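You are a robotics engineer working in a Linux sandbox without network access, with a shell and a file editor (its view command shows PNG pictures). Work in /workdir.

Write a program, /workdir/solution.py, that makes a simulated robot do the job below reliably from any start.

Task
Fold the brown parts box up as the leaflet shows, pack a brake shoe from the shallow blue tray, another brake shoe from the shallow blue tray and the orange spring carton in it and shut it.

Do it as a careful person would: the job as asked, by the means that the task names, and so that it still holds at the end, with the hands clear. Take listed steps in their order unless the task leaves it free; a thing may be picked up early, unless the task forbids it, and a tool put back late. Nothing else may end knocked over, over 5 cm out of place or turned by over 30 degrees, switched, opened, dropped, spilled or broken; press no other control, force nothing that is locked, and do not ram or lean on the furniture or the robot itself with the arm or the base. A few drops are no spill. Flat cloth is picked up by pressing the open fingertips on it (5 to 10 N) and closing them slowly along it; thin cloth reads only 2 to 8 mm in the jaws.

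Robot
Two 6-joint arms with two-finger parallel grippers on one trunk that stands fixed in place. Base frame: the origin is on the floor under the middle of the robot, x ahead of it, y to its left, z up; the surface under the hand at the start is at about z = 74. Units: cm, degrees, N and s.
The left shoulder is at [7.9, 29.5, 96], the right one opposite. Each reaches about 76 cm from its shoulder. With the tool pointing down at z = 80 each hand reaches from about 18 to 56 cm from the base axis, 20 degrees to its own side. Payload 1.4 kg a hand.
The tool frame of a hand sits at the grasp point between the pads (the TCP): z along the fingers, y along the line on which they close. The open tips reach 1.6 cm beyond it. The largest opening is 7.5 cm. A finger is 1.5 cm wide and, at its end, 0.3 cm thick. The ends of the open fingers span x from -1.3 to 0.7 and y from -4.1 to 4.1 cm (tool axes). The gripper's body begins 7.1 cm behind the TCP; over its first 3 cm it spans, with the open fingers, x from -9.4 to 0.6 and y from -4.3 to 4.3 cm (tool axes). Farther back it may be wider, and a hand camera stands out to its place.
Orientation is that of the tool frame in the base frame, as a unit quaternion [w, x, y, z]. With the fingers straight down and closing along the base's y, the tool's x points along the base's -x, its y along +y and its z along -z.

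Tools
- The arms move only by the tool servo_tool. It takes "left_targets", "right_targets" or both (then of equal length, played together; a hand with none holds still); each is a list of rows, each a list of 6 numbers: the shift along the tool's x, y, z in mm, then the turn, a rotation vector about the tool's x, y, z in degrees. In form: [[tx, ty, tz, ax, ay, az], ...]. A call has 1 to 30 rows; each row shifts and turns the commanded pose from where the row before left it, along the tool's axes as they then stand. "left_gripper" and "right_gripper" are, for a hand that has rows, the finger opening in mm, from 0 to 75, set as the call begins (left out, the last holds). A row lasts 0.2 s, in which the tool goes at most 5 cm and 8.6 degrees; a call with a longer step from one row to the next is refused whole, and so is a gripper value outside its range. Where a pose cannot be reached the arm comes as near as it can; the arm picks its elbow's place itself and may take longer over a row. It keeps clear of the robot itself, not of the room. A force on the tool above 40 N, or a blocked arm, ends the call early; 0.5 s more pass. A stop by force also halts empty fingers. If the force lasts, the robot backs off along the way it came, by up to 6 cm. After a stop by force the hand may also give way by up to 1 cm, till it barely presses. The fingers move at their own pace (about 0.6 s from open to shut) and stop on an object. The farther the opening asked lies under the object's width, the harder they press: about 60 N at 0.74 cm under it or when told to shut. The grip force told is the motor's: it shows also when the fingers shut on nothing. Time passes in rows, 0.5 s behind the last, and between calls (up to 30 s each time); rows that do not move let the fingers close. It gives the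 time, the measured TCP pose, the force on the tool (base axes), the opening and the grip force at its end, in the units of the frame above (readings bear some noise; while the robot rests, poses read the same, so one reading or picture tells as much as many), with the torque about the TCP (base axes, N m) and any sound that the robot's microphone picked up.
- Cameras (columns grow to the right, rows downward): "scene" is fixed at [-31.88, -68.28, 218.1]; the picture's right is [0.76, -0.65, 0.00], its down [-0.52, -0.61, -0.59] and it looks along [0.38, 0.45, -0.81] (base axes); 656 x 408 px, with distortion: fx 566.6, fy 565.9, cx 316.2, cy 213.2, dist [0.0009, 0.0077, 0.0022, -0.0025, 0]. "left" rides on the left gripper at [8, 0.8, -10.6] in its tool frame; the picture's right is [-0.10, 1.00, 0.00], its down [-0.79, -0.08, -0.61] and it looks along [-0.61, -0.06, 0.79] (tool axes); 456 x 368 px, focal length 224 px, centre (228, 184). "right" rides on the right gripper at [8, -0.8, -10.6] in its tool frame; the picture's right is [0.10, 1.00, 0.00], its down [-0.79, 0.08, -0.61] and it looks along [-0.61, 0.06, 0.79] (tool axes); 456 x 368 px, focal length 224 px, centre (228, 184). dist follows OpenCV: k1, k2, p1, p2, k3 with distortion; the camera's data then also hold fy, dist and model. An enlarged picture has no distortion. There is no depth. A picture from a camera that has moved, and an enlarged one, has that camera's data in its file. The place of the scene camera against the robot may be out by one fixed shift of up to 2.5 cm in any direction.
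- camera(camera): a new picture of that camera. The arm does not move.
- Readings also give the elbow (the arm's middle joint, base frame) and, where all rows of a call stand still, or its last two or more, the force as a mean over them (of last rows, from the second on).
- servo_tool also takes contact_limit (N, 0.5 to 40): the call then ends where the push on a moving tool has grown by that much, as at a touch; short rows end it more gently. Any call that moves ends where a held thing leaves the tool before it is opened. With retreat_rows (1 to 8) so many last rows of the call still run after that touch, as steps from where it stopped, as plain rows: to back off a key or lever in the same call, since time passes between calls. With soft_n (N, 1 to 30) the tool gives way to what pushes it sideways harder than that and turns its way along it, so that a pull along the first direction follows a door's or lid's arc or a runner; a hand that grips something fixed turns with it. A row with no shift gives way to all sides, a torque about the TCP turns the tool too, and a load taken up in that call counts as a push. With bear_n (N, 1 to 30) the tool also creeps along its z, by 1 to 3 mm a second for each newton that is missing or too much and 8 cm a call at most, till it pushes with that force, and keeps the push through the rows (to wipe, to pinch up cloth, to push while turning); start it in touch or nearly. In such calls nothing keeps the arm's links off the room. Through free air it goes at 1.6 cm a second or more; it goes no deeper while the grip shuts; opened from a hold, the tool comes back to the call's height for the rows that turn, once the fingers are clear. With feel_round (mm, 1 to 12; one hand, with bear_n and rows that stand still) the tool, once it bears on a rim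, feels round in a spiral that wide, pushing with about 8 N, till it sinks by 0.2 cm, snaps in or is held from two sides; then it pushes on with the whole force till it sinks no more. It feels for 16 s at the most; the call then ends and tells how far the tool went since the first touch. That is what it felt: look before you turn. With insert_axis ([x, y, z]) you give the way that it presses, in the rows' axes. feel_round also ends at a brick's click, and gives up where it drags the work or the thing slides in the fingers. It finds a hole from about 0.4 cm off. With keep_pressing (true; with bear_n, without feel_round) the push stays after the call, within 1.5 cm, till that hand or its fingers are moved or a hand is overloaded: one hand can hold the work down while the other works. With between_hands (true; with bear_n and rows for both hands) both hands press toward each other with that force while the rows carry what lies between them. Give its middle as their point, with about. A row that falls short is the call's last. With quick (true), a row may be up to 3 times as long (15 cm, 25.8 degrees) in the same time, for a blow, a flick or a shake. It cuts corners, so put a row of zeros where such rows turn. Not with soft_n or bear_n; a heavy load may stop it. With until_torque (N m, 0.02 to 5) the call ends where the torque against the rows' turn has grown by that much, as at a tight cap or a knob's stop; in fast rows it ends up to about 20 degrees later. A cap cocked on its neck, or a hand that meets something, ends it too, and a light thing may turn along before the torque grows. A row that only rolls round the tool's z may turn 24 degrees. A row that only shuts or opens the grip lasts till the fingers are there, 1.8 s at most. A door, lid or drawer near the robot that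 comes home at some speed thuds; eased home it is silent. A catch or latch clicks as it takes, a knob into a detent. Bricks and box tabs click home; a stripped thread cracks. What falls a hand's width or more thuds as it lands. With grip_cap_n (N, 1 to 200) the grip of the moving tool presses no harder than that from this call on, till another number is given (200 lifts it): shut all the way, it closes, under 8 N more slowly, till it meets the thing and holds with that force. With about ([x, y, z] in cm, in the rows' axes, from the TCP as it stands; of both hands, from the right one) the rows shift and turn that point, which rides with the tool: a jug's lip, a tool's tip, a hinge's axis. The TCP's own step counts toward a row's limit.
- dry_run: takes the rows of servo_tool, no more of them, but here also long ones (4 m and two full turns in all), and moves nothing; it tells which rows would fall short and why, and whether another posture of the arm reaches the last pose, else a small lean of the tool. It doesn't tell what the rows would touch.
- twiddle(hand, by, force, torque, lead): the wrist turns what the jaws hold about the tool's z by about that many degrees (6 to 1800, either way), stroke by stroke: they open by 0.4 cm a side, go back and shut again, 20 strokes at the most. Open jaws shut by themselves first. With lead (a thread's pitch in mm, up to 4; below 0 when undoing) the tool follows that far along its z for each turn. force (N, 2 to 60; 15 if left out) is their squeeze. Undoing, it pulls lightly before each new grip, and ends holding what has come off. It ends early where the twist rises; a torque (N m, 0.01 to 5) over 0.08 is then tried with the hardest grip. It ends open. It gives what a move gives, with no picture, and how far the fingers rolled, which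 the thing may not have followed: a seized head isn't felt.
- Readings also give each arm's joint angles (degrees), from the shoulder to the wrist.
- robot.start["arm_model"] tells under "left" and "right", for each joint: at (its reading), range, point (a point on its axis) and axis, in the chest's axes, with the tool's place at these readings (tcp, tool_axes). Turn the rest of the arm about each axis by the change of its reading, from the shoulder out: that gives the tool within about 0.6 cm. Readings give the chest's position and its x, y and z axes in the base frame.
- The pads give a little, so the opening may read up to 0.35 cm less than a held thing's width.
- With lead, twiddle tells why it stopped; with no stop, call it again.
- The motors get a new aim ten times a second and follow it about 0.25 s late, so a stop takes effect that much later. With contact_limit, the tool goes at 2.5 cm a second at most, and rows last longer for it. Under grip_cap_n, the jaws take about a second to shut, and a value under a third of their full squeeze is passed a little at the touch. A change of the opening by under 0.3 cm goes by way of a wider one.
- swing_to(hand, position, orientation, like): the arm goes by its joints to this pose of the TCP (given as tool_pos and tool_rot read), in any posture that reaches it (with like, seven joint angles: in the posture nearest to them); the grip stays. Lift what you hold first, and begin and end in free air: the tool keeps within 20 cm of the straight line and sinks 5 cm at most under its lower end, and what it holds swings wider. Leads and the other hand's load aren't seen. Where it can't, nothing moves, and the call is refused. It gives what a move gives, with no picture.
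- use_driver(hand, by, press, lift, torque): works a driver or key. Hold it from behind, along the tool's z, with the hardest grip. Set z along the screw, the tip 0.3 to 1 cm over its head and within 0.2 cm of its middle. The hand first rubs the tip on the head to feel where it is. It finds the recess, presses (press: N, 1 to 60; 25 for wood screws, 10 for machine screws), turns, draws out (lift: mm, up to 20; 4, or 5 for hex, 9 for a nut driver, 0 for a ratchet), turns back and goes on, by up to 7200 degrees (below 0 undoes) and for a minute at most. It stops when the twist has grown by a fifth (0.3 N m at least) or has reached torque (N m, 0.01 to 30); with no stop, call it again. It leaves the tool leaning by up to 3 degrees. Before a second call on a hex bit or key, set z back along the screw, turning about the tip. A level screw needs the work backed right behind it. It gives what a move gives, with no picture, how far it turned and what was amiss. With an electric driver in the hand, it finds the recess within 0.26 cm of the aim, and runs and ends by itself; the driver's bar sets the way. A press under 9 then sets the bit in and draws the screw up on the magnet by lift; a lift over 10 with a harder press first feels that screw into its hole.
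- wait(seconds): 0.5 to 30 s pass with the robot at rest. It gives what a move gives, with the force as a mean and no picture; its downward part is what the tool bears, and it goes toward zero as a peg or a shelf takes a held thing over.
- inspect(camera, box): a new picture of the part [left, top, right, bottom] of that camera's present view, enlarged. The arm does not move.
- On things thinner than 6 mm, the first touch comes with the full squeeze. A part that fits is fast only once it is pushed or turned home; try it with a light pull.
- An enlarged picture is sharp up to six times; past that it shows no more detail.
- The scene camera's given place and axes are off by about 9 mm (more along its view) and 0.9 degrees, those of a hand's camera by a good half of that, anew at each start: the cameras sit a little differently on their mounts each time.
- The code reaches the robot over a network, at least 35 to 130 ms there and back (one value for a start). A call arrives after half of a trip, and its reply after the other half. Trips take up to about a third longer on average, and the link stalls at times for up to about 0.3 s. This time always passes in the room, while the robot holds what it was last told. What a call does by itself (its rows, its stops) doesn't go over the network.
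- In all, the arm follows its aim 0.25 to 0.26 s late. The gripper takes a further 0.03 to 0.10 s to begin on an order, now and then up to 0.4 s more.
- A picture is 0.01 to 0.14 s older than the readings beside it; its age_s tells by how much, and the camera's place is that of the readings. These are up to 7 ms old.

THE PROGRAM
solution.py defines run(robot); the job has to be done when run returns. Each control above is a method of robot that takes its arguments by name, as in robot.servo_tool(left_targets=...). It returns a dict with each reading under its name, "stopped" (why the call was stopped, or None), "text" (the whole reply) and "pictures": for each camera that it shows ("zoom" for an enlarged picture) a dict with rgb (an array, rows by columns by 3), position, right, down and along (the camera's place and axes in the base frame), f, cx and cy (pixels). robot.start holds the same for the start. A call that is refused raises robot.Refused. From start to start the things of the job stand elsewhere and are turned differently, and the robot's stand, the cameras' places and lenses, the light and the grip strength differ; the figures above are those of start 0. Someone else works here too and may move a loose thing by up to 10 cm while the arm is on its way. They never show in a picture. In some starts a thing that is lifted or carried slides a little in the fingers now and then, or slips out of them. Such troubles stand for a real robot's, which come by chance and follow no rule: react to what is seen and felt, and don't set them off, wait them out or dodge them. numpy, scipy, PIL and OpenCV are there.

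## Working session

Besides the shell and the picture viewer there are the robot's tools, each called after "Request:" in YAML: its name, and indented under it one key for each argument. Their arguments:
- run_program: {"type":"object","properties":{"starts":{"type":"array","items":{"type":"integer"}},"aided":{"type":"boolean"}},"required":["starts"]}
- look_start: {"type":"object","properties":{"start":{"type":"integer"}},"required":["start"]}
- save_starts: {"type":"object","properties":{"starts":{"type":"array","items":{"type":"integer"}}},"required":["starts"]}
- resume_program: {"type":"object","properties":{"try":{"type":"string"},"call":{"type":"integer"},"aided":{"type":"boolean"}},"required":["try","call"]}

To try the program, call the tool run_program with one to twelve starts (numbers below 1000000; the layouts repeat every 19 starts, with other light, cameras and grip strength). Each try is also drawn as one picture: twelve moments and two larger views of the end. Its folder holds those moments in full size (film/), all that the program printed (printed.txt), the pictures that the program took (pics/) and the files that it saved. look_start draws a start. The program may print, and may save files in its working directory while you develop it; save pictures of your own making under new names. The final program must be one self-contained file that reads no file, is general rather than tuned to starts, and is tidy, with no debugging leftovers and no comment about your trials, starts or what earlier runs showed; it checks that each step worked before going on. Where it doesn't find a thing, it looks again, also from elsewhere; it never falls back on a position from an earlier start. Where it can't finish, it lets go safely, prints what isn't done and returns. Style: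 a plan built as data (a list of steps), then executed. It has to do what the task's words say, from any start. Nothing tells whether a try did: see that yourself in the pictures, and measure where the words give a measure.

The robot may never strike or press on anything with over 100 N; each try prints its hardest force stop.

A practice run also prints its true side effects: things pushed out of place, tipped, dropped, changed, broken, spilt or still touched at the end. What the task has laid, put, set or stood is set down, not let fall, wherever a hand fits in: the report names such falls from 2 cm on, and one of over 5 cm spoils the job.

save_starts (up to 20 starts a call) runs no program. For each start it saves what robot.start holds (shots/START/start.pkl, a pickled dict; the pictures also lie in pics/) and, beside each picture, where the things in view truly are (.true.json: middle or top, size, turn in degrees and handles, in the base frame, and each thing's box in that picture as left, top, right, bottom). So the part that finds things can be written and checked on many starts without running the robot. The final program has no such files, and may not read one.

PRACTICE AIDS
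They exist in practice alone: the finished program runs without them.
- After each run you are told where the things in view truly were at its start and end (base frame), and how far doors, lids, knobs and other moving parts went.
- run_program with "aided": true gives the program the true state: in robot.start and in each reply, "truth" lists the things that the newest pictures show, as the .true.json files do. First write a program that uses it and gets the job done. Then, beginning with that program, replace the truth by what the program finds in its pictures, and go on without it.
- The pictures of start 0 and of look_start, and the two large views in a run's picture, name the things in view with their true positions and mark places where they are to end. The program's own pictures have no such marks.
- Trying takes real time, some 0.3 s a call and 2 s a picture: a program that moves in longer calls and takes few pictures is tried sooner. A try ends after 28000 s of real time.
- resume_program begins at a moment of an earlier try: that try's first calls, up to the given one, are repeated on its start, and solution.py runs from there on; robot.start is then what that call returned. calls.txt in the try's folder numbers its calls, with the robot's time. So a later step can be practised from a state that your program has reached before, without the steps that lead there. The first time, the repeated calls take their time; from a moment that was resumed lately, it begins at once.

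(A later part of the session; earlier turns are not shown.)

```bash
cd /workdir && cat s/c_box.py s/d_eye.py
```

```text
# ---------------------------------------------------------------- the box

def mirrored(points):
    return [(-u, v) for u, v in points[::-1]]


def symmetric(points):
    return points + mirrored(points)


# The blank's frame: u toward the right side, v toward the lid, w up from the table.
CARD = 0.3
SIDE = [(9.65, -8.83), (14.75, -8.83), (14.75, 8.83), (9.65, 8.83)]
FRONT_EAR = [(9.97, -8.83), (9.97, -14.74), (13.55, -14.74), (14.55, -12.78), (14.55, -8.83)]
BACK_EAR = [(14.55, 8.83), (14.55, 12.63), (13.55, 14.6), (9.97, 14.6), (9.97, 8.83)]
WING = [(9.25, 14.88), (10.08, 15.05), (10.93, 15.63), (11.78, 16.56), (12.63, 17.88),
        (13.48, 19.58), (13.48, 29.2), (9.25, 30.85)]
SLOT = [(3.48, -8.72), (7.13, -8.72), (7.13, -8.25), (3.48, -8.25)]


class Panel(NamedTuple):
    parent: str
    crease: tuple  # the middle of its crease
    out: tuple     # the way from the crease to its free edge
    outline: list


PANELS = {
    'base': Panel('', (0, 0), (0, 0), symmetric([(9.65, -9.15), (9.65, 9.15)])),
    'right side': Panel('base', (9.65, 0), (1, 0), SIDE),
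    'left side': Panel('base', (-9.65, 0), (-1, 0), mirrored(SIDE)),
    'right front ear': Panel('right side', (12.26, -8.83), (0, -1), FRONT_EAR),
    'left front ear': Panel('left side', (-12.26, -8.83), (0, -1), mirrored(FRONT_EAR)),
    'right back ear': Panel('right side', (12.26, 8.83), (0, 1), BACK_EAR),
    'left back ear': Panel('left side', (-12.26, 8.83), (0, 1), mirrored(BACK_EAR)),
    'front wall': Panel('base', (0, -9.15), (0, -1), symmetric([(9.8, -14.26), (9.8, -9.65), (9.65, -9.15)])),
    'wall top': Panel('front wall', (0, -14.26), (0, -1), symmetric([(9.35, -14.93), (9.35, -14.26)])),
    'inner wall': Panel('wall top', (0, -14.93), (0, -1), symmetric(
        [(3.55, -19.77), (3.75, -20.07), (6.85, -20.07), (7.05, -19.77), (9.05, -19.77), (9.35, -14.93)])),
    'back wall': Panel('base', (0, 9.15), (0, 1), symmetric([(9.65, 9.15), (9.65, 14.26)])),
    'lid': Panel('back wall', (0, 14.26), (0, 1), symmetric([(9.25, 14.26), (9.25, 31.58)])),
    'right lid wing': Panel('lid', (9.25, 22.9), (1, 0), WING),
    'left lid wing': Panel('lid', (-9.25, 22.9), (-1, 0), mirrored(WING)),
    'lid flap': Panel('lid', (0, 31.58), (0, 1), symmetric([(8.7, 31.58), (7.55, 35.8)])),
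}
POSE = ('x', 'y', 'yaw')
STATE = POSE + tuple(PANELS)[1:]
SET = 0.59  # the share of its deepest fold that a crease keeps when it was held there


def lineage(name):
    return [name] + lineage(PANELS[name].parent) if name else []


class Blank:
    """The flat blank as a map of its panels, and points along their rims."""
    SCALE, CORNER, SPACING = 25, np.array([-15.2, -20.6]), 0.5

    def __init__(self):
        self.map = np.full((57 * self.SCALE, 31 * self.SCALE), 255, np.uint8)
        shapes = [(index, panel.outline, index) for index, panel in enumerate(PANELS.values())]
        shapes += [(0, SLOT, 255), (0, mirrored(SLOT), 255)]
        for _, outline, label in shapes:
            corners = ((np.array(outline) - self.CORNER) * self.SCALE - 0.5) * 16
            cv2.fillPoly(self.map, [corners.astype(np.int32)], label, shift=4)
        rims = []
        for index, outline, _ in shapes:
            for start, end in zip(np.array(outline), np.roll(outline, -1, axis=0)):
                count = int(np.linalg.norm(end - start) / self.SPACING)
                for share in (np.arange(count) + 0.5) / max(count, 1):
                    point = np.append(start + (end - start) * share, CARD / 2)
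                    out = np.cross(np.append(unit(end - start), 0), UP)
                    rims.append((index, point, -out if self.panel_at(point + 0.1 * out) == index else out))
        self.owner, self.points, self.outs = map(np.array, zip(*rims))
        self.cut = self.panel_at(self.points + 0.1 * self.outs) == 255
        self.moves = np.array([[key in POSE or key in lineage(name) for key in STATE] for name in PANELS])[self.owner]
        self.solids = [np.array([(u, v, w) for u, v in panel.outline for w in (0, CARD)]) for panel in PANELS.values()]

    def panel_at(self, points):
        cells = np.clip((points[..., :2] - self.CORNER) * self.SCALE, 0, np.array(self.map.shape[::-1]) - 1).astype(int)
        return self.map[cells[..., 1], cells[..., 0]]


BLANK = Blank()


class Shape:
    """The box in space for given values of STATE."""

    def __init__(self, values):
        placed = {'base': (rot(UP, values[2]), np.array([values[0], values[1], TABLE]))}
        hinges = [(UP, placed['base'][1])]
        for name, angle in zip(STATE[3:], values[3:]):
            panel = PANELS[name]
            turn, shift = placed[panel.parent]
            axis, pivot = np.array([panel.out[1], -panel.out[0], 0.0]), np.array([*panel.crease, CARD / 2])
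            folded = turn @ from_rotvec(axis * angle)
            placed[name] = folded, shift + (turn - folded) @ pivot
            hinges.append((turn @ axis, shift + turn @ pivot))
        self.turns, self.shifts = map(np.array, zip(*placed.values()))
        self.axes, self.pivots = map(np.array, zip(*hinges))
        turns = self.turns[BLANK.owner]
        self.points = np.einsum('nij,nj->ni', turns, BLANK.points) + self.shifts[BLANK.owner]
        self.outs, self.normals = np.einsum('nij,nj->ni', turns, BLANK.outs), turns[:, :, 2]

    def solids(self):
        return [solid @ turn.T + shift for solid, turn, shift in zip(BLANK.solids, self.turns, self.shifts)]

    def reach(self, origin, rays):
        """How far each ray gets before it meets a panel, as a multiple of its length."""
        starts = np.einsum('pji,pj->pi', self.turns, origin - self.shifts)[:, None]
        ways = rays @ self.turns
        lengths = (CARD / 2 - starts[..., 2]) / (ways[..., 2] + 1e-9)
        met = BLANK.panel_at(starts + ways * lengths[..., None]) == np.arange(len(PANELS))[:, None]
        return np.where(met & (lengths > 0), lengths, np.inf).min(axis=0)

    def slopes(self, which, gradients):
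        """How far the rim points `which` move along their `gradients` for a change in each value."""
        turning = np.cross(self.points[which], gradients) @ self.axes.T - gradients @ np.cross(self.axes, self.pivots).T
        return np.column_stack([gradients[:, :2], np.radians(turning)]) * BLANK.moves[which]


class Box:
    """Where the box is believed to lie, how far each crease is folded, and what may have changed since the last look."""

    def __init__(self):
        self.values = np.zeros(len(STATE))
        self.doubts = np.zeros(len(STATE))
        self.loose = np.ones(len(STATE))

    def __getitem__(self, key):
        return self.values[STATE.index(key)]

    def expect(self, key, value, doubt):
        self.values[STATE.index(key)], self.doubts[STATE.index(key)] = value, doubt

    def doubt(self, keys, doubt):
        for key in keys:
            self.expect(key, self[key], doubt)

    def lock(self, angles):
        for key, angle in angles.items():
            self.values[STATE.index(key)], self.loose[STATE.index(key)] = angle, 0

    def height(self):
        return Shape(self.values).points[:, 2].max() - TABLE

    def way(self, uvw):
        return rot(UP, self['yaw']) @ np.asarray(uvw, float)

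    def place(self, uvw):
        return np.array([self['x'], self['y'], TABLE]) + self.way(uvw)

    def local(self, point):
        return rot(UP, -self['yaw']) @ (point - self.place(ZERO))

    def aim(self, uvw, z, x, at=TIP, force=ZERO):
        return Aim(self.place(uvw), axes_from(self.way(z), self.way(x)), np.asarray(at, float), self.way(force))


# ---------------------------------------------------------------- seeing

CAMERA_MOUNT = {'left': ((7.97, 0.785, -10.68), (-28.47, -31.37, 91.78)),
                'right': ((7.95, -0.786, -10.71), (-30.56, -27.71, 81.11))}
JOINT_SCATTER = np.array([0.08, 0.08, 0.1, 0.2, 0.2, 0.2])  # degrees that the arm's model leaves open


def sample(picture, spots):
    """The picture's values at `spots` (rows by columns by 2), and zero outside it."""
    return cv2.remap(picture, spots.astype(np.float32), None, cv2.INTER_LINEAR) if spots.size else spots[..., 0]


class View:
    """A new picture of a hand's camera, or of a `part` of it, and what its pixels show."""

    def __init__(self, arm, part=None):
        reply = arm.robot.inspect(camera=arm.name, box=part) if part else arm.robot.camera(camera=arm.name)
        picture = reply['pictures']['zoom' if part else arm.name]
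        offset, turn = CAMERA_MOUNT[arm.name]
        axes = from_rotvec(rotvec(np.column_stack([picture[key] for key in ('right', 'down', 'along')]))) @ from_rotvec(turn).T
        arm.read = picture['position'] - axes @ offset, axes
        self.arm, self.joints = arm, arm.joints(arm.aim)
        self.focal, self.centre = picture['f'], np.array([picture['cx'], picture['cy']]) - 0.5
        self.rgb = cv2.GaussianBlur(np.asarray(picture['rgb'], np.float32), (0, 0), 0.7)
        self.size = self.rgb.shape[:2]
        self.place(arm.errors)

    def pose(self, errors):
        position, axes = self.arm.pose_at(self.joints, errors)
        offset, turn = CAMERA_MOUNT[self.arm.name]
        return position + axes @ (offset + errors[9:12]), axes @ from_rotvec(errors[12:]) @ from_rotvec(turn)

    def place(self, errors):
        self.position, self.axes = self.pose(errors)

    def sway(self):
        """The camera's shift and turn for a change in each of the arm's errors."""
        position, axes = self.pose(self.arm.errors)
        poses = [self.pose(self.arm.errors + change) for change in 0.01 * np.eye(15)]
        return 100 * np.array([[*(p - position), *np.radians(rotvec(a @ axes.T))] for p, a in poses]).T

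    def project(self, points):
        seen = (points - self.position) @ self.axes
        return seen[..., :2] / np.maximum(seen[..., 2:], 1.0) * self.focal + self.centre

    def rays(self, spots):
        return (spots - self.centre) / self.focal @ self.axes[:, :2].T + self.axes[:, 2]

    def on_level(self, spots, height):
        rays = self.rays(spots)
        return self.position + rays * (height - self.position[2]) / np.minimum(rays[..., 2:], -0.01)

    def slopes(self, points, ways):
        """How far the points' pictures move along `ways` as the points move, and as the arm's errors change."""
        seen = (points - self.position) @ self.axes
        tilt = -np.sum(ways * seen[:, :2], axis=1) / seen[:, 2]
        gradients = np.column_stack([ways, tilt]) @ self.axes.T * self.focal / seen[:, 2:]
        return gradients, -np.column_stack([gradients, np.cross(points - self.position, gradients)]) @ self.sway

    def cover(self, solids):
        mask = np.zeros(self.size, np.uint8)
        for solid in solids:
            if ((solid - self.position) @ self.axes[:, 2]).max() > 1:
                cv2.fillConvexPoly(mask, cv2.convexHull((self.project(solid) * 16).astype(np.int32)), 1, shift=4)
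        return mask

    def free(self):
        """1 where the robot is not in the way."""
        solids = []
        for arm in (self.arm, self.arm.other):
            position, axes = arm.pose_at(arm.joints(arm.aim), arm.errors)
            parts = [(FINGER + Y * arm.opening / 2) * (1, side, 1) for side in (1, -1)] + [PALM - 0.9 * UP] + arm.load
            if arm is not self.arm:
                parts += [WRIST, CAMERA]
                joints = Chain(arm.side, arm.joints()).points
                solids += [np.vstack([CUBE * 5 + a, CUBE * 5 + b]) for a, b in zip(joints[2:4], joints[3:5])]
            solids += [position + part @ axes.T for part in parts]
        hidden = self.cover(solids)
        for height in (SHELF[2], SHELF[3] + 4):
            points = self.on_level(np.indices(self.size[::-1]).T, min(height, self.position[2]))
            hidden[(points[..., 0] < SHELF[0] + 2) & (np.abs(points[..., 1]) < SHELF[1] + 4)] = 1
        return 1 - cv2.dilate(hidden, np.ones((11, 11))).astype(np.float32)

    def colours(self):
        """Red, green and blue, weighed so that the gripper's body is grey."""
        body = self.rgb[-45:-10, 170:290].mean(axis=(0, 1)) + 2
        return cv2.split((self.rgb + 2) * (body[1] / body))

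    def tint(self):
        """How much a pixel leans to red rather than blue, and to green rather than either."""
        red, green, blue = np.log(self.colours)
        return red - blue, green - (red + blue) / 2

    def card(self):
        """From 1 for card to -1 for anything else, and 0 where the robot is in the way."""
        warm, green = self.tint
        off_hue = np.abs(green - 0.11 * warm) - 0.07 - 0.09 * warm
        typical = np.median(np.append(warm[(warm > 0.33) & (off_hue < 0) & (self.free > 0)], [0.46] * 500))
        return np.clip(np.minimum((warm - min(typical, 0.58) + 0.17) / 0.11, -off_hue / 0.04), -1, 1) * self.free

    def flutes(self):
        """Up to 1 on the dark flutes that show in the card's cut edges."""
        dark = cv2.morphologyEx(np.log(self.colours[0] + 10), cv2.MORPH_BLACKHAT, np.ones((7, 7)))
        near_card = cv2.dilate(self.card, np.ones((5, 5))) > 0
        return np.tanh(cv2.GaussianBlur(dark * near_card * self.free, (0, 0), 1.2) / 0.3)

    def rims(self, shape):
        """The rim points that make the box's outline and those whose cut edge shows: numbers, places, ways out."""
        sight = self.position - shape.points
        distance = np.linalg.norm(sight, axis=1)
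        facing, flat = (np.sum(sight * way, axis=1) / distance for way in (shape.outs, shape.normals))
        points = shape.points + shape.normals * (np.sign(flat) * (facing < 0) * CARD / 2)[:, None]
        spots = self.project(points)
        ways = (self.project(points + 0.1 * np.cross(shape.normals, shape.outs)) - spots) @ [[0, 1], [-1, 0]]
        ways *= (np.sign(flat) / (np.linalg.norm(ways, axis=1) + 1e-9))[:, None]
        seen = np.flatnonzero((sample(self.free, spots[None])[0] > 0.99) & (sight @ self.axes[:, 2] < -5))
        beyond = [shape.reach(self.position, self.rays(spots[seen] + gap * ways[seen])) for gap in (1.5, 4)]
        cut = seen[BLANK.cut[seen] & (facing * CARD * self.focal / distance > 1.2)[seen]]
        cut = cut[(points[cut, 2] > TABLE + 1) & (shape.reach(self.position, -sight[cut]) > 1 - 0.3 / distance[cut])]
        return seen[np.isinf(beyond).all(axis=0)], cut, points, ways

    def mismatch(self, shape):
        """Less, the more card the shape covers and the more flutes lie on its cut edges."""
        _, cut, points, _ = self.rims(shape)
        lengths = BLANK.SPACING * self.focal / np.linalg.norm(points[cut] - self.position, axis=1)
        flutes = (sample(self.flutes, self.project(points[cut])[None])[0] - 0.3) @ lengths
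        return -(float(np.sum(self.card[self.cover(shape.solids()) > 0])) + 4 * flutes) / 40

    def edges(self, shape, span):
        """Seeks the rims up to `span` pixels from where they should be: their numbers, places, ways out and offsets."""
        outline, cut, points, ways = self.rims(shape)
        steps = np.arange(-span, span + 1.0)

        def across(picture, which, offsets):
            return sample(picture, self.project(points[which])[:, None] + ways[which, None] * offsets[..., None])

        fall = sum(across(self.card, outline, steps - gap) - across(self.card, outline, steps + gap)
                   for gap in (0.5, 1.5, 2.5, 3.5)) / 8
        best = np.argmax(fall - 0.2 * (steps / span) ** 2, axis=1)
        brown = across(self.colours[0] - 1.08 * self.colours[2], outline, steps[best, None] + np.arange(-3, 4))
        share = np.clip((brown - brown[:, -1:]) / np.maximum(brown[:, :1] - brown[:, -1:], 3), -0.2, 1.2)
        sharp = np.take_along_axis(fall, best[:, None], 1)[:, 0] > 0.6
        offsets = (steps[best] - 3.5 + share.sum(axis=1))[sharp]

        cut = np.setdiff1d(cut, outline)
        dark = across(self.flutes, cut, steps) - 0.2 * (steps / span) ** 2
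        nearby = steps[np.argmax(dark, axis=1), None] + np.arange(-2, 3)
        weights = across(self.flutes, cut, nearby) ** 4 + 1e-9
        fluted = dark.max(axis=1, initial=0) > 0.35
        which = np.concatenate([outline[sharp], cut[fluted]])
        return which, points[which], ways[which], np.append(offsets, np.average(nearby, 1, weights)[fluted])

    def agreement(self, shape):
        """The share of card in what the shape covers, the share of its outline that is seen, and that outline's length."""
        covered = self.card[cv2.erode(self.cover(shape.solids()), np.ones((3, 3))) * self.free > 0]
        outline, (which, _, _, offsets) = self.rims(shape)[0], self.edges(shape, 4)
        return np.array([np.sum(covered > -0.5), covered.size, np.isin(which[np.abs(offsets) < 2], outline).sum(), outline.size])


class Sight:
    """Fits the box, and at first also the arms' errors, to what the hands' cameras show."""
    ARM_DOUBTS = np.array([0.45] * 3 + [2.2] * 3 + [0.4, 0.4, 0.25] + [0.5] * 3 + [0.35, 0.35, 1.0])

    def __init__(self, box, arms):
        self.box, self.arms = box, arms
        self.places = {arm.name: len(STATE) + 15 * index + np.arange(15) for index, arm in enumerate(arms)}
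        self.spread = np.diag(np.concatenate([box.doubts, self.ARM_DOUBTS, self.ARM_DOUBTS]) ** 2)

    def belief(self):
        return np.concatenate([self.box.values] + [arm.errors for arm in self.arms])

    def believe(self, values, spread):
        self.box.values, self.box.doubts = values[:len(STATE)], np.zeros(len(STATE))
        self.spread = spread[:len(self.spread), :len(self.spread)]
        for arm in self.arms:
            arm.errors = values[self.places[arm.name]]

    def settle(self):
        """Takes the arms' errors as known from now on."""
        self.spread[len(STATE):] = self.spread[:, len(STATE):] = 0

    def fingertips(self, arm):
        """Finds how the camera sits on the hand from where the open fingertips show in front of the card."""
        view = View(arm, [114, 92, 342, 276])
        position, axes = arm.pose_at(view.joints, arm.errors)
        points, offsets = [], []
        for side in (1, -1):
            points += [position + axes @ (0.61, side * (arm.opening / 2 + 0.15), 1.5)] * 2
            spot = view.project(points[-1])
            finger = view.cover([position + (FINGER + Y * arm.opening / 2) * (1, side, 1) @ axes.T])
            near = cv2.getRectSubPix(view.rgb.max(axis=2), (201, 201), tuple(spot.round()))
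            likeness = cv2.matchTemplate(np.log(near + 5), cv2.getRectSubPix(np.float32(finger), (61, 61), tuple(spot.round())),
                                         cv2.TM_CCOEFF_NORMED)
            least, _, (left, top), _ = cv2.minMaxLoc(likeness)
            window = near[top + 10:top + 51, left + 15:left + 46]
            dark = np.uint8(window < np.percentile(window, (3, 70)).mean())
            rows, columns = np.nonzero(cv2.morphologyEx(dark, cv2.MORPH_OPEN, np.ones((3, 3))))
            if least > -0.74 or not rows.size or rows.min() == 0:
                raise Trouble(f'the {arm.name} fingertips do not show')
            offsets += list(spot.round() - spot + (left - 85 + columns[rows < rows.min() + 4].mean(), top - 90 + rows.min()))
        slopes = np.zeros((4, len(self.spread)))
        slopes[:, self.places[arm.name][9:]] = view.slopes(np.array(points), np.vstack([np.eye(2)] * 2))[1][:, 9:]
        gain = self.spread @ slopes.T @ np.linalg.inv(slopes @ self.spread @ slopes.T + 0.8 ** 2 * np.eye(4))
        self.believe(self.belief() + gain @ offsets, self.spread - gain @ slopes @ self.spread)

    @staticmethod
    def search(views, start, doubts):
        """Tries other values for what is in much doubt, in ever finer steps; gives the best and their mismatch."""
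        def cost(values):
            shape = Shape(values)
            return sum(view.mismatch(shape) for view in views) + np.log1p(((values - start) / (doubts + 0.01)) ** 2).sum()

        best, least = start, cost(start)
        moves = [(index, step * (1, 1, 3)[index], 2) for step in (4, 2, 1, 0.5) for index in range(3) if step < doubts[0]]
        folds = [(index, 4, int(doubts[index] * 0.6)) for index in range(3, len(STATE)) if doubts[index] > 5]
        for index, step, count in moves + folds + moves[-6:]:
            for values in best + np.outer(np.arange(-count, count + 1) * step, np.eye(len(STATE))[index]):
                mismatch = cost(values) if index < 3 or -40 * ('ear' in STATE[index]) - 3 < values[index] < 110 else least
                if mismatch < least:
                    best, least = values, mismatch
        return best, least

    def refine(self, views, start, doubts):
        """Moves the rims onto the edges in the views, weighed against what was believed; gives values and spread."""
        size = len(self.spread)
        prior = np.append(self.belief(), np.zeros(6 * len(views)))
        spread = np.diag(np.concatenate([doubts, np.zeros(30), *[JOINT_SCATTER] * len(views)]) ** 2)
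        loose = np.append(self.box.loose, np.ones(30))
        spread[:size, :size] += self.spread * np.outer(loose, loose)
        values = np.concatenate([start, prior[len(STATE):]])
        for span in (30, 20, 12, 8, 5, 4, 4, 0):
            for index, view in enumerate(views):
                view.place(values[self.places[view.arm.name]] + np.append(values[size + 6 * index:][:6], np.zeros(9)))
            if not span:
                break
            shape, normal, pull = Shape(values), 0, 0
            for index, view in enumerate(views):
                which, points, ways, offsets = view.edges(shape, span)
                gradients, by_errors = view.slopes(points, ways)
                slopes = np.zeros((len(which), len(prior)))
                slopes[:, :len(STATE)] = shape.slopes(which, gradients)
                slopes[:, self.places[view.arm.name]] = by_errors
                slopes[:, size + 6 * index:size + 6 * index + 6] = by_errors[:, :6]
                weighed = slopes.T / (2 + 2 * (5 * offsets / span) ** 2)
                normal, pull = normal + weighed @ slopes, pull + weighed @ (offsets + slopes @ (values - prior))
            narrowed = np.linalg.solve(np.eye(len(prior)) + spread @ normal, spread)
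            values = prior + narrowed @ pull
        return values, narrowed

    def fit(self, views, doubts):
        """Takes up what the views show, if the box's model can be made to agree with them."""
        values, spread = self.refine(views, self.search(views, self.box.values, doubts)[0], doubts)
        card, covered, found, outline = sum(view.agreement(Shape(values)) for view in views)
        self.quality = card / (covered + 1), found / (outline + 1), found
        agrees = card > 0.9 * covered and found > 0.6 * outline and found > 25
        if agrees:
            self.believe(values, spread)
        return agrees
```

```bash
cd /workdir && cat s/e_job.py
```

```text
# ---------------------------------------------------------------- the workplace

class Bench:
    """The two arms, the box and the sight of it."""

    def __init__(self, robot):
        self.robot, self.box = robot, Box()
        self.arms = self.left, self.right = Arm(robot, 'left'), Arm(robot, 'right')
        self.left.other, self.right.other = self.right, self.left
        self.sight = Sight(self.box, self.arms)
        self.found_x = None
        self.packed = []  # the footprints of the parts in the box

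    def look(self, *arms, drift=1.0):
        """Brings the belief about the box up to date; gives how far it had moved."""
        before = self.box.values[:3].copy()
        views = [View(arm) for arm in arms or self.arms]
        folded = np.abs(self.box.values[3:]) > 8
        for doubts in (drift * np.array([0.6, 0.6, 2, *(0.3 + 1.2 * folded)]), [6, 6, 15, *(1 + 9 * folded)]):
            if self.sight.fit(views, np.maximum(self.box.doubts, doubts) * self.box.loose):
                return np.linalg.norm((self.box.values[:3] - before) / (1, 1, 4))
        raise Trouble('the box does not look as it should')

    def hover(self, arm, aim_now, grip=None):
        """Goes to a place over the box and looks, till the box has stayed where it was."""
        for _ in range(4):
            arm.travel(aim_now(), grip=grip)
            if self.look() < 1.5:
                return
        raise Trouble('the box does not lie still')

    def watch(self):
        """Takes the right hand out of the way, to where its camera sees the whole box."""
        tip = np.array([31, -13, TABLE + 20])
        toward = unit((self.box.place(ZERO) - tip) * (1, 1, 0) + 15 * Y)
        self.right.travel(Aim(tip, axes_from(toward * sin(24) - UP * cos(24), -toward)), height=14, grip=7.5)

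    def allowed(self, place):
        """The place, but not much nearer to the table's edge than the box was found."""
        return max(place[0], self.found_x - 8), place[1], place[2]

    def hold(self, arm, spot, z, push, x=-UP, grip=0.0):
        """Presses the blank onto the table with the fingertips."""
        down = self.box.aim((*spot, CARD), z, x)
        arm.travel(down.shifted(0.6 * UP), grip=grip)
        arm.pinning = True
        arm.move(down.pushing(-3 * UP), down.pushing(-push * UP), pace=0.12)

    @staticmethod
    def lift_off(arm, by):
        arm.pinning = False
        if arm.aim.force.any():
            arm.move(arm.aim.pushing(ZERO), arm.aim.shifted(by))

    def let_go(self):
        for arm in self.arms:
            if arm.in_step and arm.aim.force.any():
                with contextlib.suppress(Trouble):
                    arm.move(arm.aim.shifted(ZERO))
            arm.loosen()
            arm.recover()

    def survey(self):
        """Takes both hands up and looks for the box, from one place after another."""
        self.watch()
        for shift in ((0, 8), (0, 20), (5, 0), (0, 32)):
            x, y = np.clip(self.box.values[:2] + shift, (29, 10), (41, 50))
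            self.left.travel(Aim(np.array([x, y, TABLE + 18]), axes_from(-UP, -X)), height=self.box.height() + 4, grip=7.5)
            with contextlib.suppress(Trouble):
                return self.look()
        raise Trouble('the box is not to be made out')


class Step:
    """A part of the job, which `act` does and `done` checks; `at` is where the box has to lie for it."""
    at = None

    def __init__(self, bench, **settings):
        self.bench, self.box, self.left, self.right = bench, bench.box, bench.left, bench.right
        self.finished = False
        vars(self).update(settings)

    def done(self):
        return self.finished

    def misplaced(self):
        return self.at and np.any(np.abs(self.box.values[:3] - self.bench.allowed(self.at)) > (2.2, 2.5, 7))

    def prepare(self):
        if self.misplaced():
            for arm in self.bench.arms:
                self.bench.lift_off(arm, 4 * UP)
            self.bench.watch()
            Fetch(self.bench, panel='right side', along=ZERO, camera=Y, place=self.at).act()

    def wait(self, seconds):
        self.bench.robot.wait(seconds=seconds)


class FindBox(Step):
    LOOKOUTS = [(30, 16), (30, 34), (36, 24), (30, 50), (32, 2)]

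    def act(self):
        self.right.travel(Aim(np.array([30, -24, TABLE + 20]), axes_from(-UP, -X)), grip=7.5)
        views = []
        for x, y in self.LOOKOUTS:
            self.left.travel(Aim(np.array([x, y, TABLE + 23]), axes_from(-UP, -X)), grip=7.5)
            views.append(View(self.left))
            if len(views) > 1 and self.match(views):
                self.bench.found_x, self.finished = self.box['x'], True
                return

    def match(self, views):
        """Tries the blank at every turn on the card that lies within reach."""
        card = np.vstack([view.on_level(np.argwhere(cv2.erode(view.card, np.ones((25, 25))) > 0)[:, ::-1], TABLE)
                          for view in views])
        card = card[np.linalg.norm(card - arm_base(1), axis=1) < 70]
        if len(card) < 500:
            return False
        doubts, guesses = np.array([6, 6, 15] + [0] * (len(STATE) - 3)), []
        for yaw in range(-180, 180, 15):
            middle = np.median(card, axis=0) - rot(UP, yaw) @ (0, 7, 0)
            guesses.append(np.array([*middle[:2], yaw, *self.box.values[3:]]))
        guesses.sort(key=lambda values: sum(view.mismatch(Shape(values)) for view in views))
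        self.box.values = min((Sight.search(views, guess, doubts) for guess in guesses[:6]), key=lambda fit: fit[1])[0]
        return self.bench.sight.fit(views, doubts)


class Calibrate(Step):
    """Learns how an arm and its camera differ from their readings, from views of the box in many postures."""
    POSTURES = [(0, 0, 0, 18), (0, 0, 25, 10), (0, 30, 5, 14), (-45, 0, -15, 16), (-85, 0, 0, 12), (-85, 35, 0, 14),
                (-85, -35, 0, 14), (0, -30, 5, 14), (0, 0, -15, 20), (45, 0, 20, 16), (80, 0, 0, 12), (80, 35, 0, 14),
                (80, -35, 0, 14)]

    def act(self):
        arm = getattr(self.bench, self.hand)
        if arm is self.right:
            self.left.travel(self.box.aim((-2, 24, 16), -UP, -X), grip=7.5)
        over = self.box.place((0, self.over, 5)) + 3 * self.camera
        self.over += 1.5
        arm.travel(Aim(np.maximum(over, (29, -np.inf, 0)), axes_from(-UP, self.camera)), grip=7)
        self.bench.sight.fingertips(arm)
        seen = 0
        for turn, sway, nod, height in self.POSTURES:
            axes = rot(UP, turn * arm.side + self.turned) @ axes_from(-UP, -X) @ rot(X, sway) @ rot(Y, -nod)
            sight = axes @ (-0.3, 0, 1)
            camera = self.box.place((0, self.middle, 0)) + sight * (height + 12) / sight[2]
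            aims = [Aim(camera + shift * X + back * arm.side * Y, axes, np.array([8, 0, -10.7]))
                    for back in (0, 5, 10, 15) for shift in (0, 4, -4, 8, 12)]
            aim = next((aim for aim in aims if arm.room(aim) > 5 and self.clear(aim)), None)
            if aim:
                arm.travel(aim, grip=7.5)
                try:
                    self.bench.look(arm, drift=0)
                    seen += 1
                except Trouble:
                    continue
        self.finished = seen >= 6
        self.bench.watch()
        if self.finished and arm is self.right:
            self.bench.sight.settle()

    def clear(self, aim):
        """Whether the hand stays over the part of the table where the blank was found."""
        x, _, z = (aim.about(ZERO) + np.vstack([HAND, TIP]) @ aim.axes.T).T
        return x.max() < max(self.bench.found_x + 14, 46) and z.min() > TABLE + 8


# ---------------------------------------------------------------- folding with one hand

GRIPPABLE = 38  # the least angle at which shutting the jaws sets a panel upright


class Crease(Step):
    """Work of the left hand on a panel that is hinged to a part lying flat on the table."""
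    lean = ZERO

    def __init__(self, bench, **settings):
        super().__init__(bench, **settings)
        panel = PANELS[self.panel]
        self.out = np.array([*panel.out, 0.0])
        self.depth = float(np.max((np.array(panel.outline) - panel.crease) @ panel.out))
        self.spot = np.array([*panel.crease, 0.0]) + self.along
        self.outer = np.sign(axes_from(-UP, self.camera)[:, 1] @ self.out)
        self.held_at = 0.0

    def aim(self, out, up, tilt=0, finger=0, down=0, inward=0):
        """The tips `out` from the crease, pointing outward by `tilt`; `finger` moves the point toward the outer one."""
        return self.box.aim(self.spot + self.out * out + UP * up, self.out * sin(tilt) - UP * cos(tilt) + self.lean,
                            self.camera, TIP + Y * self.outer * finger, -down * UP - inward * self.out)

    def tips(self):
        offset = self.box.local(self.left.present(self.left.aim).point) - self.spot
        return offset @ self.out, offset[2]

    def hover(self):
        self.bench.hover(self.left, lambda: self.aim(1, 9), grip=6.5)

    def stroke(self):
        """Pins the crease with one fingertip, clamps the panel's edge with the other and rolls the edge up."""
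        arm, aim, angle = self.left, self.aim, max(self.box[self.panel], 0)
        span, start, top = self.depth * cos(angle), -2.3, 50
        squeeze, push, inward = (14, 16, 2.5) if angle < 10 else (11, 13, 0)
        while top > 25 and arm.room(*[aim(out, up, top, -span / 2, 10) for out, up in ((0.1, 0.25), (-1, -3))]) < 2:
            top -= 1
        arm.move(aim(span / 2, 1.2 + self.depth * sin(angle), start), grip=span + 1.6)
        arm.move(aim(span / 2, 0.7, start), pace=1)
        arm.move(aim(span / 2, 0.12, start, down=3), pace=0.12, rest=1)
        arm.move(grip=span - 0.1)
        arm.move(aim(0.1, 0.25, start, -arm.opening / 2, push, inward), pace=1)
        arm.move(grip=span - 2, cap=squeeze, rest=1)
        inner = -arm.opening / 2
        self.box.expect(self.panel, angle + 15, 12)
        arm.move(*[aim(0.1, 0.25, tilt, inner, min(push + 2, 7.5 / sin(tilt)), inward * max(0, 1 - tilt / 30))
                   for tilt in np.linspace(2, top, 5)], pace=0.9)
        arm.move(aim(0.1, 0.25, top - 24, inner, 13), pace=1.4)
        arm.move(aim(0.1, 0.25, top - 24, inner, 2), aim(span / 2 - 1.5, self.depth + 1, top - 34), grip=span + 1)

    def grip(self):
        """Shuts the jaws on a panel that stands off the table, which sets it upright between them."""
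        arm, angle = self.left, self.box[self.panel]
        height = np.interp(angle, (36, 48, 62), (0.8, 1.1, 1.7))
        edge, inner = self.depth * cos(angle), height * cos(angle)
        arm.move(self.aim((edge + inner) / 2, self.depth + 1.2), grip=abs(edge - inner) + 2.4)
        arm.move(self.aim((edge + inner) / 2, height * sin(angle) + 0.2), pace=1.5)
        self.box.expect(self.panel, max(angle, 50), 10)
        if angle < 48:
            arm.move(grip=0, cap=26, rest=4)
        if angle >= 48 or arm.opening < 1.2:
            arm.move(grip=0, rest=1)
        if arm.opening > 1.2:
            raise Trouble(f'the jaws did not shut on the {self.panel}')
        self.held_at = self.tips()[1] - CARD / 2

    def carry(self, place):
        """Draws the box over the table by the gripped panel."""
        for key, value, doubt in zip(POSE, self.bench.allowed(place), (1.5, 1.5, 5)):
            self.box.expect(key, value, doubt)
        self.left.move(self.aim(0, self.held_at + 0.25), pace=1.5)

    def roll(self, peak, moment, seconds):
        """Turns the gripped panel about its crease to `peak` and back; the box slides to where the wrist allows that."""
        def turned(tilt, down, twist, slide):
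            aim = self.aim(slide - self.held_at * sin(tilt), CARD / 2 + self.held_at * cos(tilt), tilt, down=down)
            return aim._replace(twist=self.box.way(np.cross(self.out, UP)) * twist)

        top, slide = peak - 90, 0
        for _ in range(2 * self.slide):
            if self.left.solve(turned(top + 6, 5, moment, slide))[1] < 1:
                slide += 0.5 * (self.left.clearance(*[turned(top * share, 5, moment, slide + 0.5) for share in (0.6, 1)]) > 0.7)
        while top > 20 and self.left.solve(turned(top, 9 * moment, moment, slide))[1] < 1:
            top -= 1
        self.box.expect(self.panel, max(self.box[self.panel], SET * (top + 90)), 12)
        self.box.doubt(POSE, 1.5)
        for name, panel in PANELS.items():
            if panel.parent == self.panel:
                self.box.expect(name, min(self.box[name], -0.33 * top), 8)
            elif panel.parent == PANELS[self.panel].parent and panel.out[0] == -self.out[0] and self.box[name] > 8:
                self.box.doubt([name], 10)
        self.left.move(*[turned(top * share, 2 + (9 * moment - 2) * share ** 2, moment * (0.25 + 0.75 * share),
                                slide * min(1, 1.8 * share)) for share in np.linspace(0, 1, 10)[1:]], pace=1.4, rest=1)
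        self.wait(seconds)
        self.left.move(*[turned(top * share, 2 + 2 * share, 0.4 * share, slide * min(1, 1.8 * share))
                         for share in np.linspace(1, 0, 9)[1:]], pace=1.5)

    def release(self):
        self.left.move(self.aim(0, self.held_at + 0.5), self.aim(0, 8), grip=3, pace=1.5)


class Crack(Crease):
    """Breaks a crease in, so that its panel stands off the table."""
    least = GRIPPABLE

    def done(self):
        return self.box[self.panel] >= self.least

    def act(self):
        self.hover()
        for _ in range(5):
            if self.box[self.panel] < self.least:
                self.stroke()
                self.hover()


class Fetch(Crack):
    """Draws the box by a panel to a `place`, if its left side lies too near the robot."""

    def done(self):
        return self.finished or self.box.place((*PANELS['left side'].crease, 0))[0] > 28.5

    def act(self):
        super().act()
        if super().done():
            self.grip()
            self.carry(self.place)
            self.release()
            self.hover()
            self.finished = True


class FoldUp(Crease):
    """Folds a panel so far over that it springs back to upright."""
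    peak = 154

    def done(self):
        return self.box[self.panel] >= 86

    def act(self):
        self.hover()
        for _ in range(10):
            if self.done():
                return
            if self.box[self.panel] < GRIPPABLE:
                self.stroke()
            else:
                self.grip()
                self.carry(self.place)
                if 1.2 < self.held_at < 2.3:
                    self.roll(self.peak, self.moment, 8)
                    self.peak = min(self.peak + 3, 162)
                else:
                    self.roll(118, 0.4, 0.5)
                self.carry(self.leave)
                self.release()
            self.hover()
```

```bash
cd /workdir && cat s/f_two.py
```

```text
# ---------------------------------------------------------------- folding with both hands

class Ear(Step):
    """One hand holds the blank down; the other grips an ear from above and turns it in."""
    at, peak, tilt = (37, 23, 0), 148, 0

    def done(self):
        return self.box[self.panel] >= 73

    def aim(self, angle, height, down=0, side=86):
        u, v = np.sign(PANELS[self.panel].crease)
        standing = rot(Y, u * (90 - side))
        along, up = standing @ (-u * sin(angle), v * cos(angle), 0), standing @ UP
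        point = np.array([u * 9.65, v * 8.83, CARD / 2]) + up * height + along * self.radius
        return self.box.aim(point, along * sin(self.tilt) - up * cos(self.tilt), along * u, force=-down * UP)

    def hold(self):
        if self.hand == 'left' and not self.right.pinning:
            self.left.travel(self.box.aim((0, 5, 12), -UP, -X), grip=7.5)
            self.bench.look(self.left)
            self.bench.hold(self.right, (-7.3, -14.2), (0.3, 0.78, -1), 7)
        if self.hand == 'right':
            self.bench.lift_off(self.right, 4 * UP)
            self.right.travel(self.box.aim((-5, -28, 12), -UP, -X), grip=7.5)
            self.bench.look()
            self.bench.hold(self.left, (0, 3.5), (0, -sin(35), -cos(35)), 12, grip=7.5)

    def act(self):
        self.hold()
        arm, aim = getattr(self.bench, self.hand), self.aim
        for _ in range(4):
            self.tilt = 0
            start = angle = self.box[self.panel]
            while start < 60 and arm.room(aim(start, 2.5), aim(start, 5)) < 5:
                start += 2
            whole = start - angle < 15
            top = self.peak if whole else 2 * start + 22
            rooms = {}
            for self.tilt in range(-12, 17, 2):
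                rooms[self.tilt] = arm.room(*[aim(turn, height) for turn in np.linspace(start, top, 3) for height in (2, 7.5)])
            self.tilt = max(rooms, key=lambda tilt: min(rooms[tilt], 5) - abs(tilt) / 20)
            grasp = aim(angle, 2.5, side=self.box[PANELS[self.panel].parent])._replace(axes=aim(start, 2.5).axes)
            arm.travel(grasp, height=7.5, grip=3.5 + (start - angle) / 20)
            if not whole:
                arm.move(grip=0, cap=20, rest=4)
            arm.move(grip=0, rest=1)
            end = max(start, top * (0.58 if whole else 0.5))
            self.box.expect(self.panel, end, max(10, (end - angle) / 2))
            self.box.doubt(POSE, 1.5)
            self.box.doubt(['yaw'], 5)
            arm.move(*[aim(turn, 2.5, 2) for turn in np.linspace(start, top, 12)], rest=1)
            self.wait(8 if whole else 0.5)
            arm.move(*[aim(turn, 2.5) for turn in np.linspace(top, end, 6)[1:]])
            arm.move(aim(end, 2.8), aim(end, 7.5), grip=2, pace=1.5)
            arm.move(aim(end, 11), grip=7.5, rest=1)
            self.bench.look(arm)
            if self.done() or self.misplaced():
                return


class FrontWall(Step):
    """Rolls the front wall over the ears and presses its tabs into the slots."""
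    at = (37, 23, 0)
    PINCH = -3 * X
    LOCKED = {'front wall': 89.5, 'wall top': 84, 'inner wall': 96.5,
              'left side': 89.5, 'right side': 89.5, 'left front ear': 89.5, 'right front ear': 89.5}

    def done(self):
        return self.box['front wall'] > 84 and self.box['wall top'] + self.box['inner wall'] > 160

    def bend(self):
        return self.box['wall top'] + self.box['inner wall']

    def aim(self, wall, bend, tilt, push=0, finger=0):
        """A fingertip on the outside of the inner wall, which is folded by `bend` against the front wall."""
        def along(angle):
            return np.array([0, -cos(angle), sin(angle)])

        inward = along(wall + bend + 90)
        point = (0, -9.15, CARD / 2) + 5.11 * along(wall) + 0.67 * along(wall + min(12, bend / 2)) + 3.6 * along(wall + bend)
        point, at = (point + self.PINCH, (0.4, finger, 1.6)) if finger else (point, TIP)
        return self.box.aim(point - inward * CARD / 2, (0.42 * bool(finger), sin(tilt), -cos(tilt)), -X, at, inward * push)

    def act(self):
        self.bench.lift_off(self.left, 2 * UP)
        self.bench.hover(self.right, lambda: self.box.aim((0, -22, 9), (0, sin(20), -cos(20)), -X - Y), grip=7.5)
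        self.bench.hold(self.left, (0, 3.5), (0, -sin(30), -cos(30)), 16, grip=7.5)
        if self.box['front wall'] < 25:
            self.lift()
        else:
            self.right.travel(self.aim(self.box['front wall'] - 25, self.bend(), 50), height=11, grip=0)
        self.roll_over()
        self.pinch()
        self.seat()
        if self.done():
            self.box.lock(self.LOCKED)

    def lift(self):
        """Slides the shut fingers under the inner wall and raises the front wall with it."""
        arm, bend = self.right, self.bend()
        low = [self.box.aim((0, v, w), (0, sin(48), -cos(48)), -X) for v, w in ((-22, 1.5), (-21, 0.55), (-18.5, 0.55))]
        arm.travel(low[0], grip=0)
        arm.move(*low[1:], pace=0.8)
        self.box.expect('front wall', 44, 20)
        self.box.doubt(['inner wall', 'left front ear', 'right front ear'], 6)
        arm.move(*[self.aim(wall, bend + 5 + wall / 5, 50, 3 + (wall > 30)) for wall in (5, *range(15, 91, 15))], pace=1.1)
        arm.move(self.aim(70, bend + 12, 50, 2), self.aim(45, bend, 50), self.aim(25, bend, 50), pace=1.5)

    def roll_over(self):
        """Pushes the inner wall over and down with the leading one of the open fingers."""
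        arm, wall, bend = self.right, self.box['front wall'], self.bend() + 2
        aim = functools.partial(self.aim, finger=2.35)
        arm.move(aim(wall - 14, bend, 40))
        arm.move(grip=4.5)
        self.box.expect('inner wall', 60, 20)
        arm.move(aim(wall, bend, 40), aim((wall + 92) / 2, bend + 10, 35, 2.5), aim(92, min(bend + 20, 90), 30, 4),
                 aim(92, np.clip(bend + 20, 65, 90), 25, 7), pace=1)
        arm.move(aim(92, 90, 20, 9), pace=1)
        arm.move(aim(92, 120, 12).pushing(-10 * UP), pace=1)

    def pinch(self):
        """Squeezes the two walls together, first at their top and then low down."""
        def astride(inward, height, down=0):
            return self.box.aim(self.PINCH + (0, inward - 9.15, height), (0.65, 0, -1), -X, (0.4, 0, 1.6), -down * UP)

        arm = self.right
        arm.move(grip=0, rest=2)
        arm.move(astride(0.3, self.box.local(arm.present().point)[2]), pace=1)
        arm.move(grip=2.6)
        arm.move(astride(1.1, 1.3, 6), pace=1)
        arm.move(astride(0.3, 1.3), pace=1)
        for name, angle in (('front wall', 52), ('wall top', 35), ('inner wall', 70)):
            self.box.expect(name, angle, 15)
        arm.move(grip=0, rest=2)
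        self.wait(5)

    def seat(self):
        """The left hand presses on the wall's top while the right one works the tabs over the slots."""
        def on_top(height, push=0):
            return self.box.aim((6, -8.55, height), (0, -0.25, -1), Y - X, force=-push * UP)

        left, right = self.left, self.right
        self.bench.lift_off(left, UP)
        left.move(grip=0)
        left.move(left.aim.shifted(self.box.way((2, 0, 2))), on_top(8).shifted(self.box.way((-3, 12, 0))), on_top(7))
        left.move(on_top(6.2), pace=0.5)
        left.move(on_top(5.7, 3), pace=0.12)
        right.heard = ''
        self.box.doubt(self.LOCKED, 15)
        for push, opening in ((18, 2.0), (26, 2.0), (26, 3.6), (26, 3.6), (29, 3.6), (29, 3.6)):
            left.move(on_top(5.5, push), pace=0.5, rest=2)
            right.move(grip=opening, rest=1)
            if 'click' in right.heard:
                for name, angle in self.LOCKED.items():
                    self.box.expect(name, angle, 3)
                break
            right.move(grip=0, cap=20, rest=2)
        right.move(grip=3.6)
        self.bench.lift_off(left, 3 * UP)
        right.move(right.aim.shifted(UP * 7))
        right.move(right.aim.shifted(self.box.way((0, -12, 3))))
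        left.travel(self.box.aim((0, 8, 14), -UP, -X), grip=7.5)
        self.bench.watch()
        self.bench.look()


def on_lid(wall, lid, along, flap=0, beyond=0):
    """A point on the outside of the lid, or `beyond` its end on the flap, and the way into the card there."""
    def way(angle):
        return np.array([0, cos(angle), sin(angle)])

    inward = way(wall + lid + flap + 90)
    point = (0, 9.15, CARD / 2) + 5.11 * way(wall) + along * way(wall + lid) + beyond * way(wall + lid + flap)
    return point - inward * CARD / 2, inward


def behind_lid(box, wall, lid, along, tilt, push=0):
    point, inward = on_lid(wall, lid, along)
    return box.aim(point + X, (1.3 * sin(tilt) ** 2, -0.9 * sin(tilt), -cos(tilt)), (-1, 0, -0.4), (0.55, 0, 1.6), inward * push)


def go_behind_lid(arm, box):
    """Takes the shut hand over the raised lid and down behind it."""
    top = on_lid(box['back wall'], box['lid'], 24)[0]
    goal = behind_lid(box, box['back wall'], box['lid'] - 8, 15, 64)
    beyond = goal.shifted(box.way((0, top[1] + 2 - box.local(goal.point)[1], 2)))
    arm.move(box.aim(top + 5 * Y, (0.5, -0.3, -1), -X), beyond, goal, grip=0)


class RaiseLid(Crack):
    """Lifts the lid and back wall by the flap while the right hand holds the box, and breaks in the lid's crease."""

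    def done(self):
        return self.box['back wall'] > 38

    def act(self):
        if self.box['back wall'] < 12:
            self.lift()
        else:
            self.hold()
        left, aim = self.left, functools.partial(behind_lid, self.box)
        go_behind_lid(left, self.box)
        left.move(aim(self.box['back wall'], 0, 15, 64), aim(70, 0, 15, 64, 1), aim(90, 0, 15, 64, 1.5), pace=1.5)
        self.box.expect('back wall', 46, 8)
        self.box.expect('lid', 5, 6)
        left.move(aim(90, 14, 15, 57, 2.5), pace=1.2)
        left.move(aim(90, 3, 15, 60), aim(70, 3, 15, 64), aim(40, 3, 15, 66), pace=2)
        self.bench.lift_off(self.right, self.box.way((2, -6, 11)))
        self.bench.watch()
        self.bench.look(self.right)

    def hold(self):
        self.bench.hold(self.right, (0, 1), (0.3, sin(34), -cos(34)), 10, -X)

    def lift(self):
        def flap(wall, push=0.0):
            tilt = max(0, wall - 38)
            point, inward = on_lid(wall, 0, 17.32, 90 + tilt - wall, self.held_at)
            return self.box.aim(point + inward * CARD / 2 + self.along, self.lean + (0, sin(tilt), -cos(tilt)), -X,
                                force=push * on_lid(wall, 0, 0)[1])

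        self.lean = ZERO
        super().act()
        if self.box[self.panel] < 45:
            self.grip()
            self.release()
            self.hover()
        self.lean = 0.35 * X
        self.grip()
        self.carry(self.place)
        self.box.expect(self.panel, 90, 3)
        self.bench.look(self.right)
        self.box.expect(self.panel, 51, 6)
        self.hold()
        self.box.expect('back wall', 32, 15)
        self.left.move(flap(10, 1.5), flap(20, 1.5), pace=1.2)
        self.left.move(*[flap(wall, 1.2) for wall in range(30, 91, 10)], pace=2)
        self.wait(4)
        self.left.move(*[flap(wall) for wall in range(80, 49, -10)], pace=2)
        self.left.move(grip=3)
        self.left.move(self.left.aim.shifted(UP * 5))


class Shut(Step):
    """The left hand pushes the lid over; the right one steers the flap inside the front wall and presses the lid home."""

    def done(self):
        return self.box['back wall'] > 82 and self.box['back wall'] + self.box['lid'] > 176

    def backstop(self, v, height, push=0.0):
        return self.box.aim((0, v, height), (0, -sin(35), -cos(35)), Y, force=-push * Y)

    def on_flap(self, lid, flap, beyond, force=ZERO):
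        return self.box.aim(on_lid(90, lid, 17.32, flap, beyond)[0], (0.3, sin(45), -cos(45)), -X, (0.5, -1.7, 1.6), force)

    def on_top(self, lid, finger, push=0.0):
        return self.box.aim(on_lid(90, lid, 14.9)[0], (0.3, sin(24), -cos(24)), -X, (0.5, finger, 1.6), -push * UP)

    def act(self):
        self.lower()
        self.tuck()
        self.press()

    def lower(self):
        aim = functools.partial(behind_lid, self.box)
        self.right.travel(*[self.box.aim((0, v, 3.5), (0.3, sin(55), -cos(55)), -X) for v in (-11, -9.5)], grip=0)
        self.left.move(aim(self.box['back wall'], self.box['lid'], 14, 62), aim(90, self.box['lid'], 10, 56, 1.5), pace=1.5)
        self.box.expect('back wall', 52, 8)
        self.box.expect('lid', 35, 15)
        self.left.move(*[aim(90, lid, 9 + lid / 20, 64 - lid / 2, 2.5) for lid in (30, 46, 58, 66)], pace=1)

    def tuck(self):
        def behind(arm):
            return self.box.way(Y) @ (arm.aim.point - arm.present(arm.aim).point)

        left, right, flap = self.left, self.right, self.box['lid flap']
        right.move(*[right.aim.shifted(self.box.way((0, -4, rise))) for rise in (1, 11)])
        right.move(self.on_flap(67, flap - 30, 3.2), self.on_flap(67, flap, 2.2), pace=1.5, grip=3.4)
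        right.move(self.on_flap(68, flap + 4, 2.2, (0, 0.6, -1)))
        left.move(left.aim.shifted(3 * UP), self.backstop(11.5, 10), self.backstop(11.5, 3), grip=7)
        left.move(self.backstop(9.9, 3), pace=1)
        left.move(self.backstop(9.85, 3, 1.5))
        right.move(self.on_flap(69, 78, 2.2, (0, 1.5, -0.7)), pace=0.6)
        for push in np.arange(2.5, 8, 0.6):
            left.move(self.backstop(9.85, 3, push - 0.7))
            right.move(self.on_flap(70, 102, 2.2, (0, push, -0.3 - 0.22 * push)), pace=0.6)
            if behind(right) - behind(left) < 0.2:
                break
        right.move(self.on_flap(76, 102, 2.6, (0, push, -2)), self.on_flap(81, 100, 2.7, (0, push, -3)), pace=0.5)
        left.move(self.backstop(9.85, 3, push / 2))
        right.move(right.aim.pushing(-3 * UP), pace=1)
        left.move(self.backstop(10.2, 3))

    def press(self):
        left, right = self.left, self.right
        right.move(self.on_top(81, 1.7, 3), pace=1)
        right.move(self.on_top(81, 2.7, 3), grip=5.4)
        right.move(self.on_top(90, 2.7, 4), pace=0.4)
        right.move(self.on_top(90, 2.7, 10))
        right.move(self.on_top(90, 2.7), self.on_top(80, 2.7), self.on_top(60, 2.7).shifted(4 * X))
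        for name, angle in (('back wall', 88), ('lid', 93), ('lid flap', 86)):
            self.box.expect(name, angle, 6)
        left.move(self.backstop(12, 3), self.backstop(16, 16))
        self.bench.watch()
        self.wait(5)
        self.bench.look()
```

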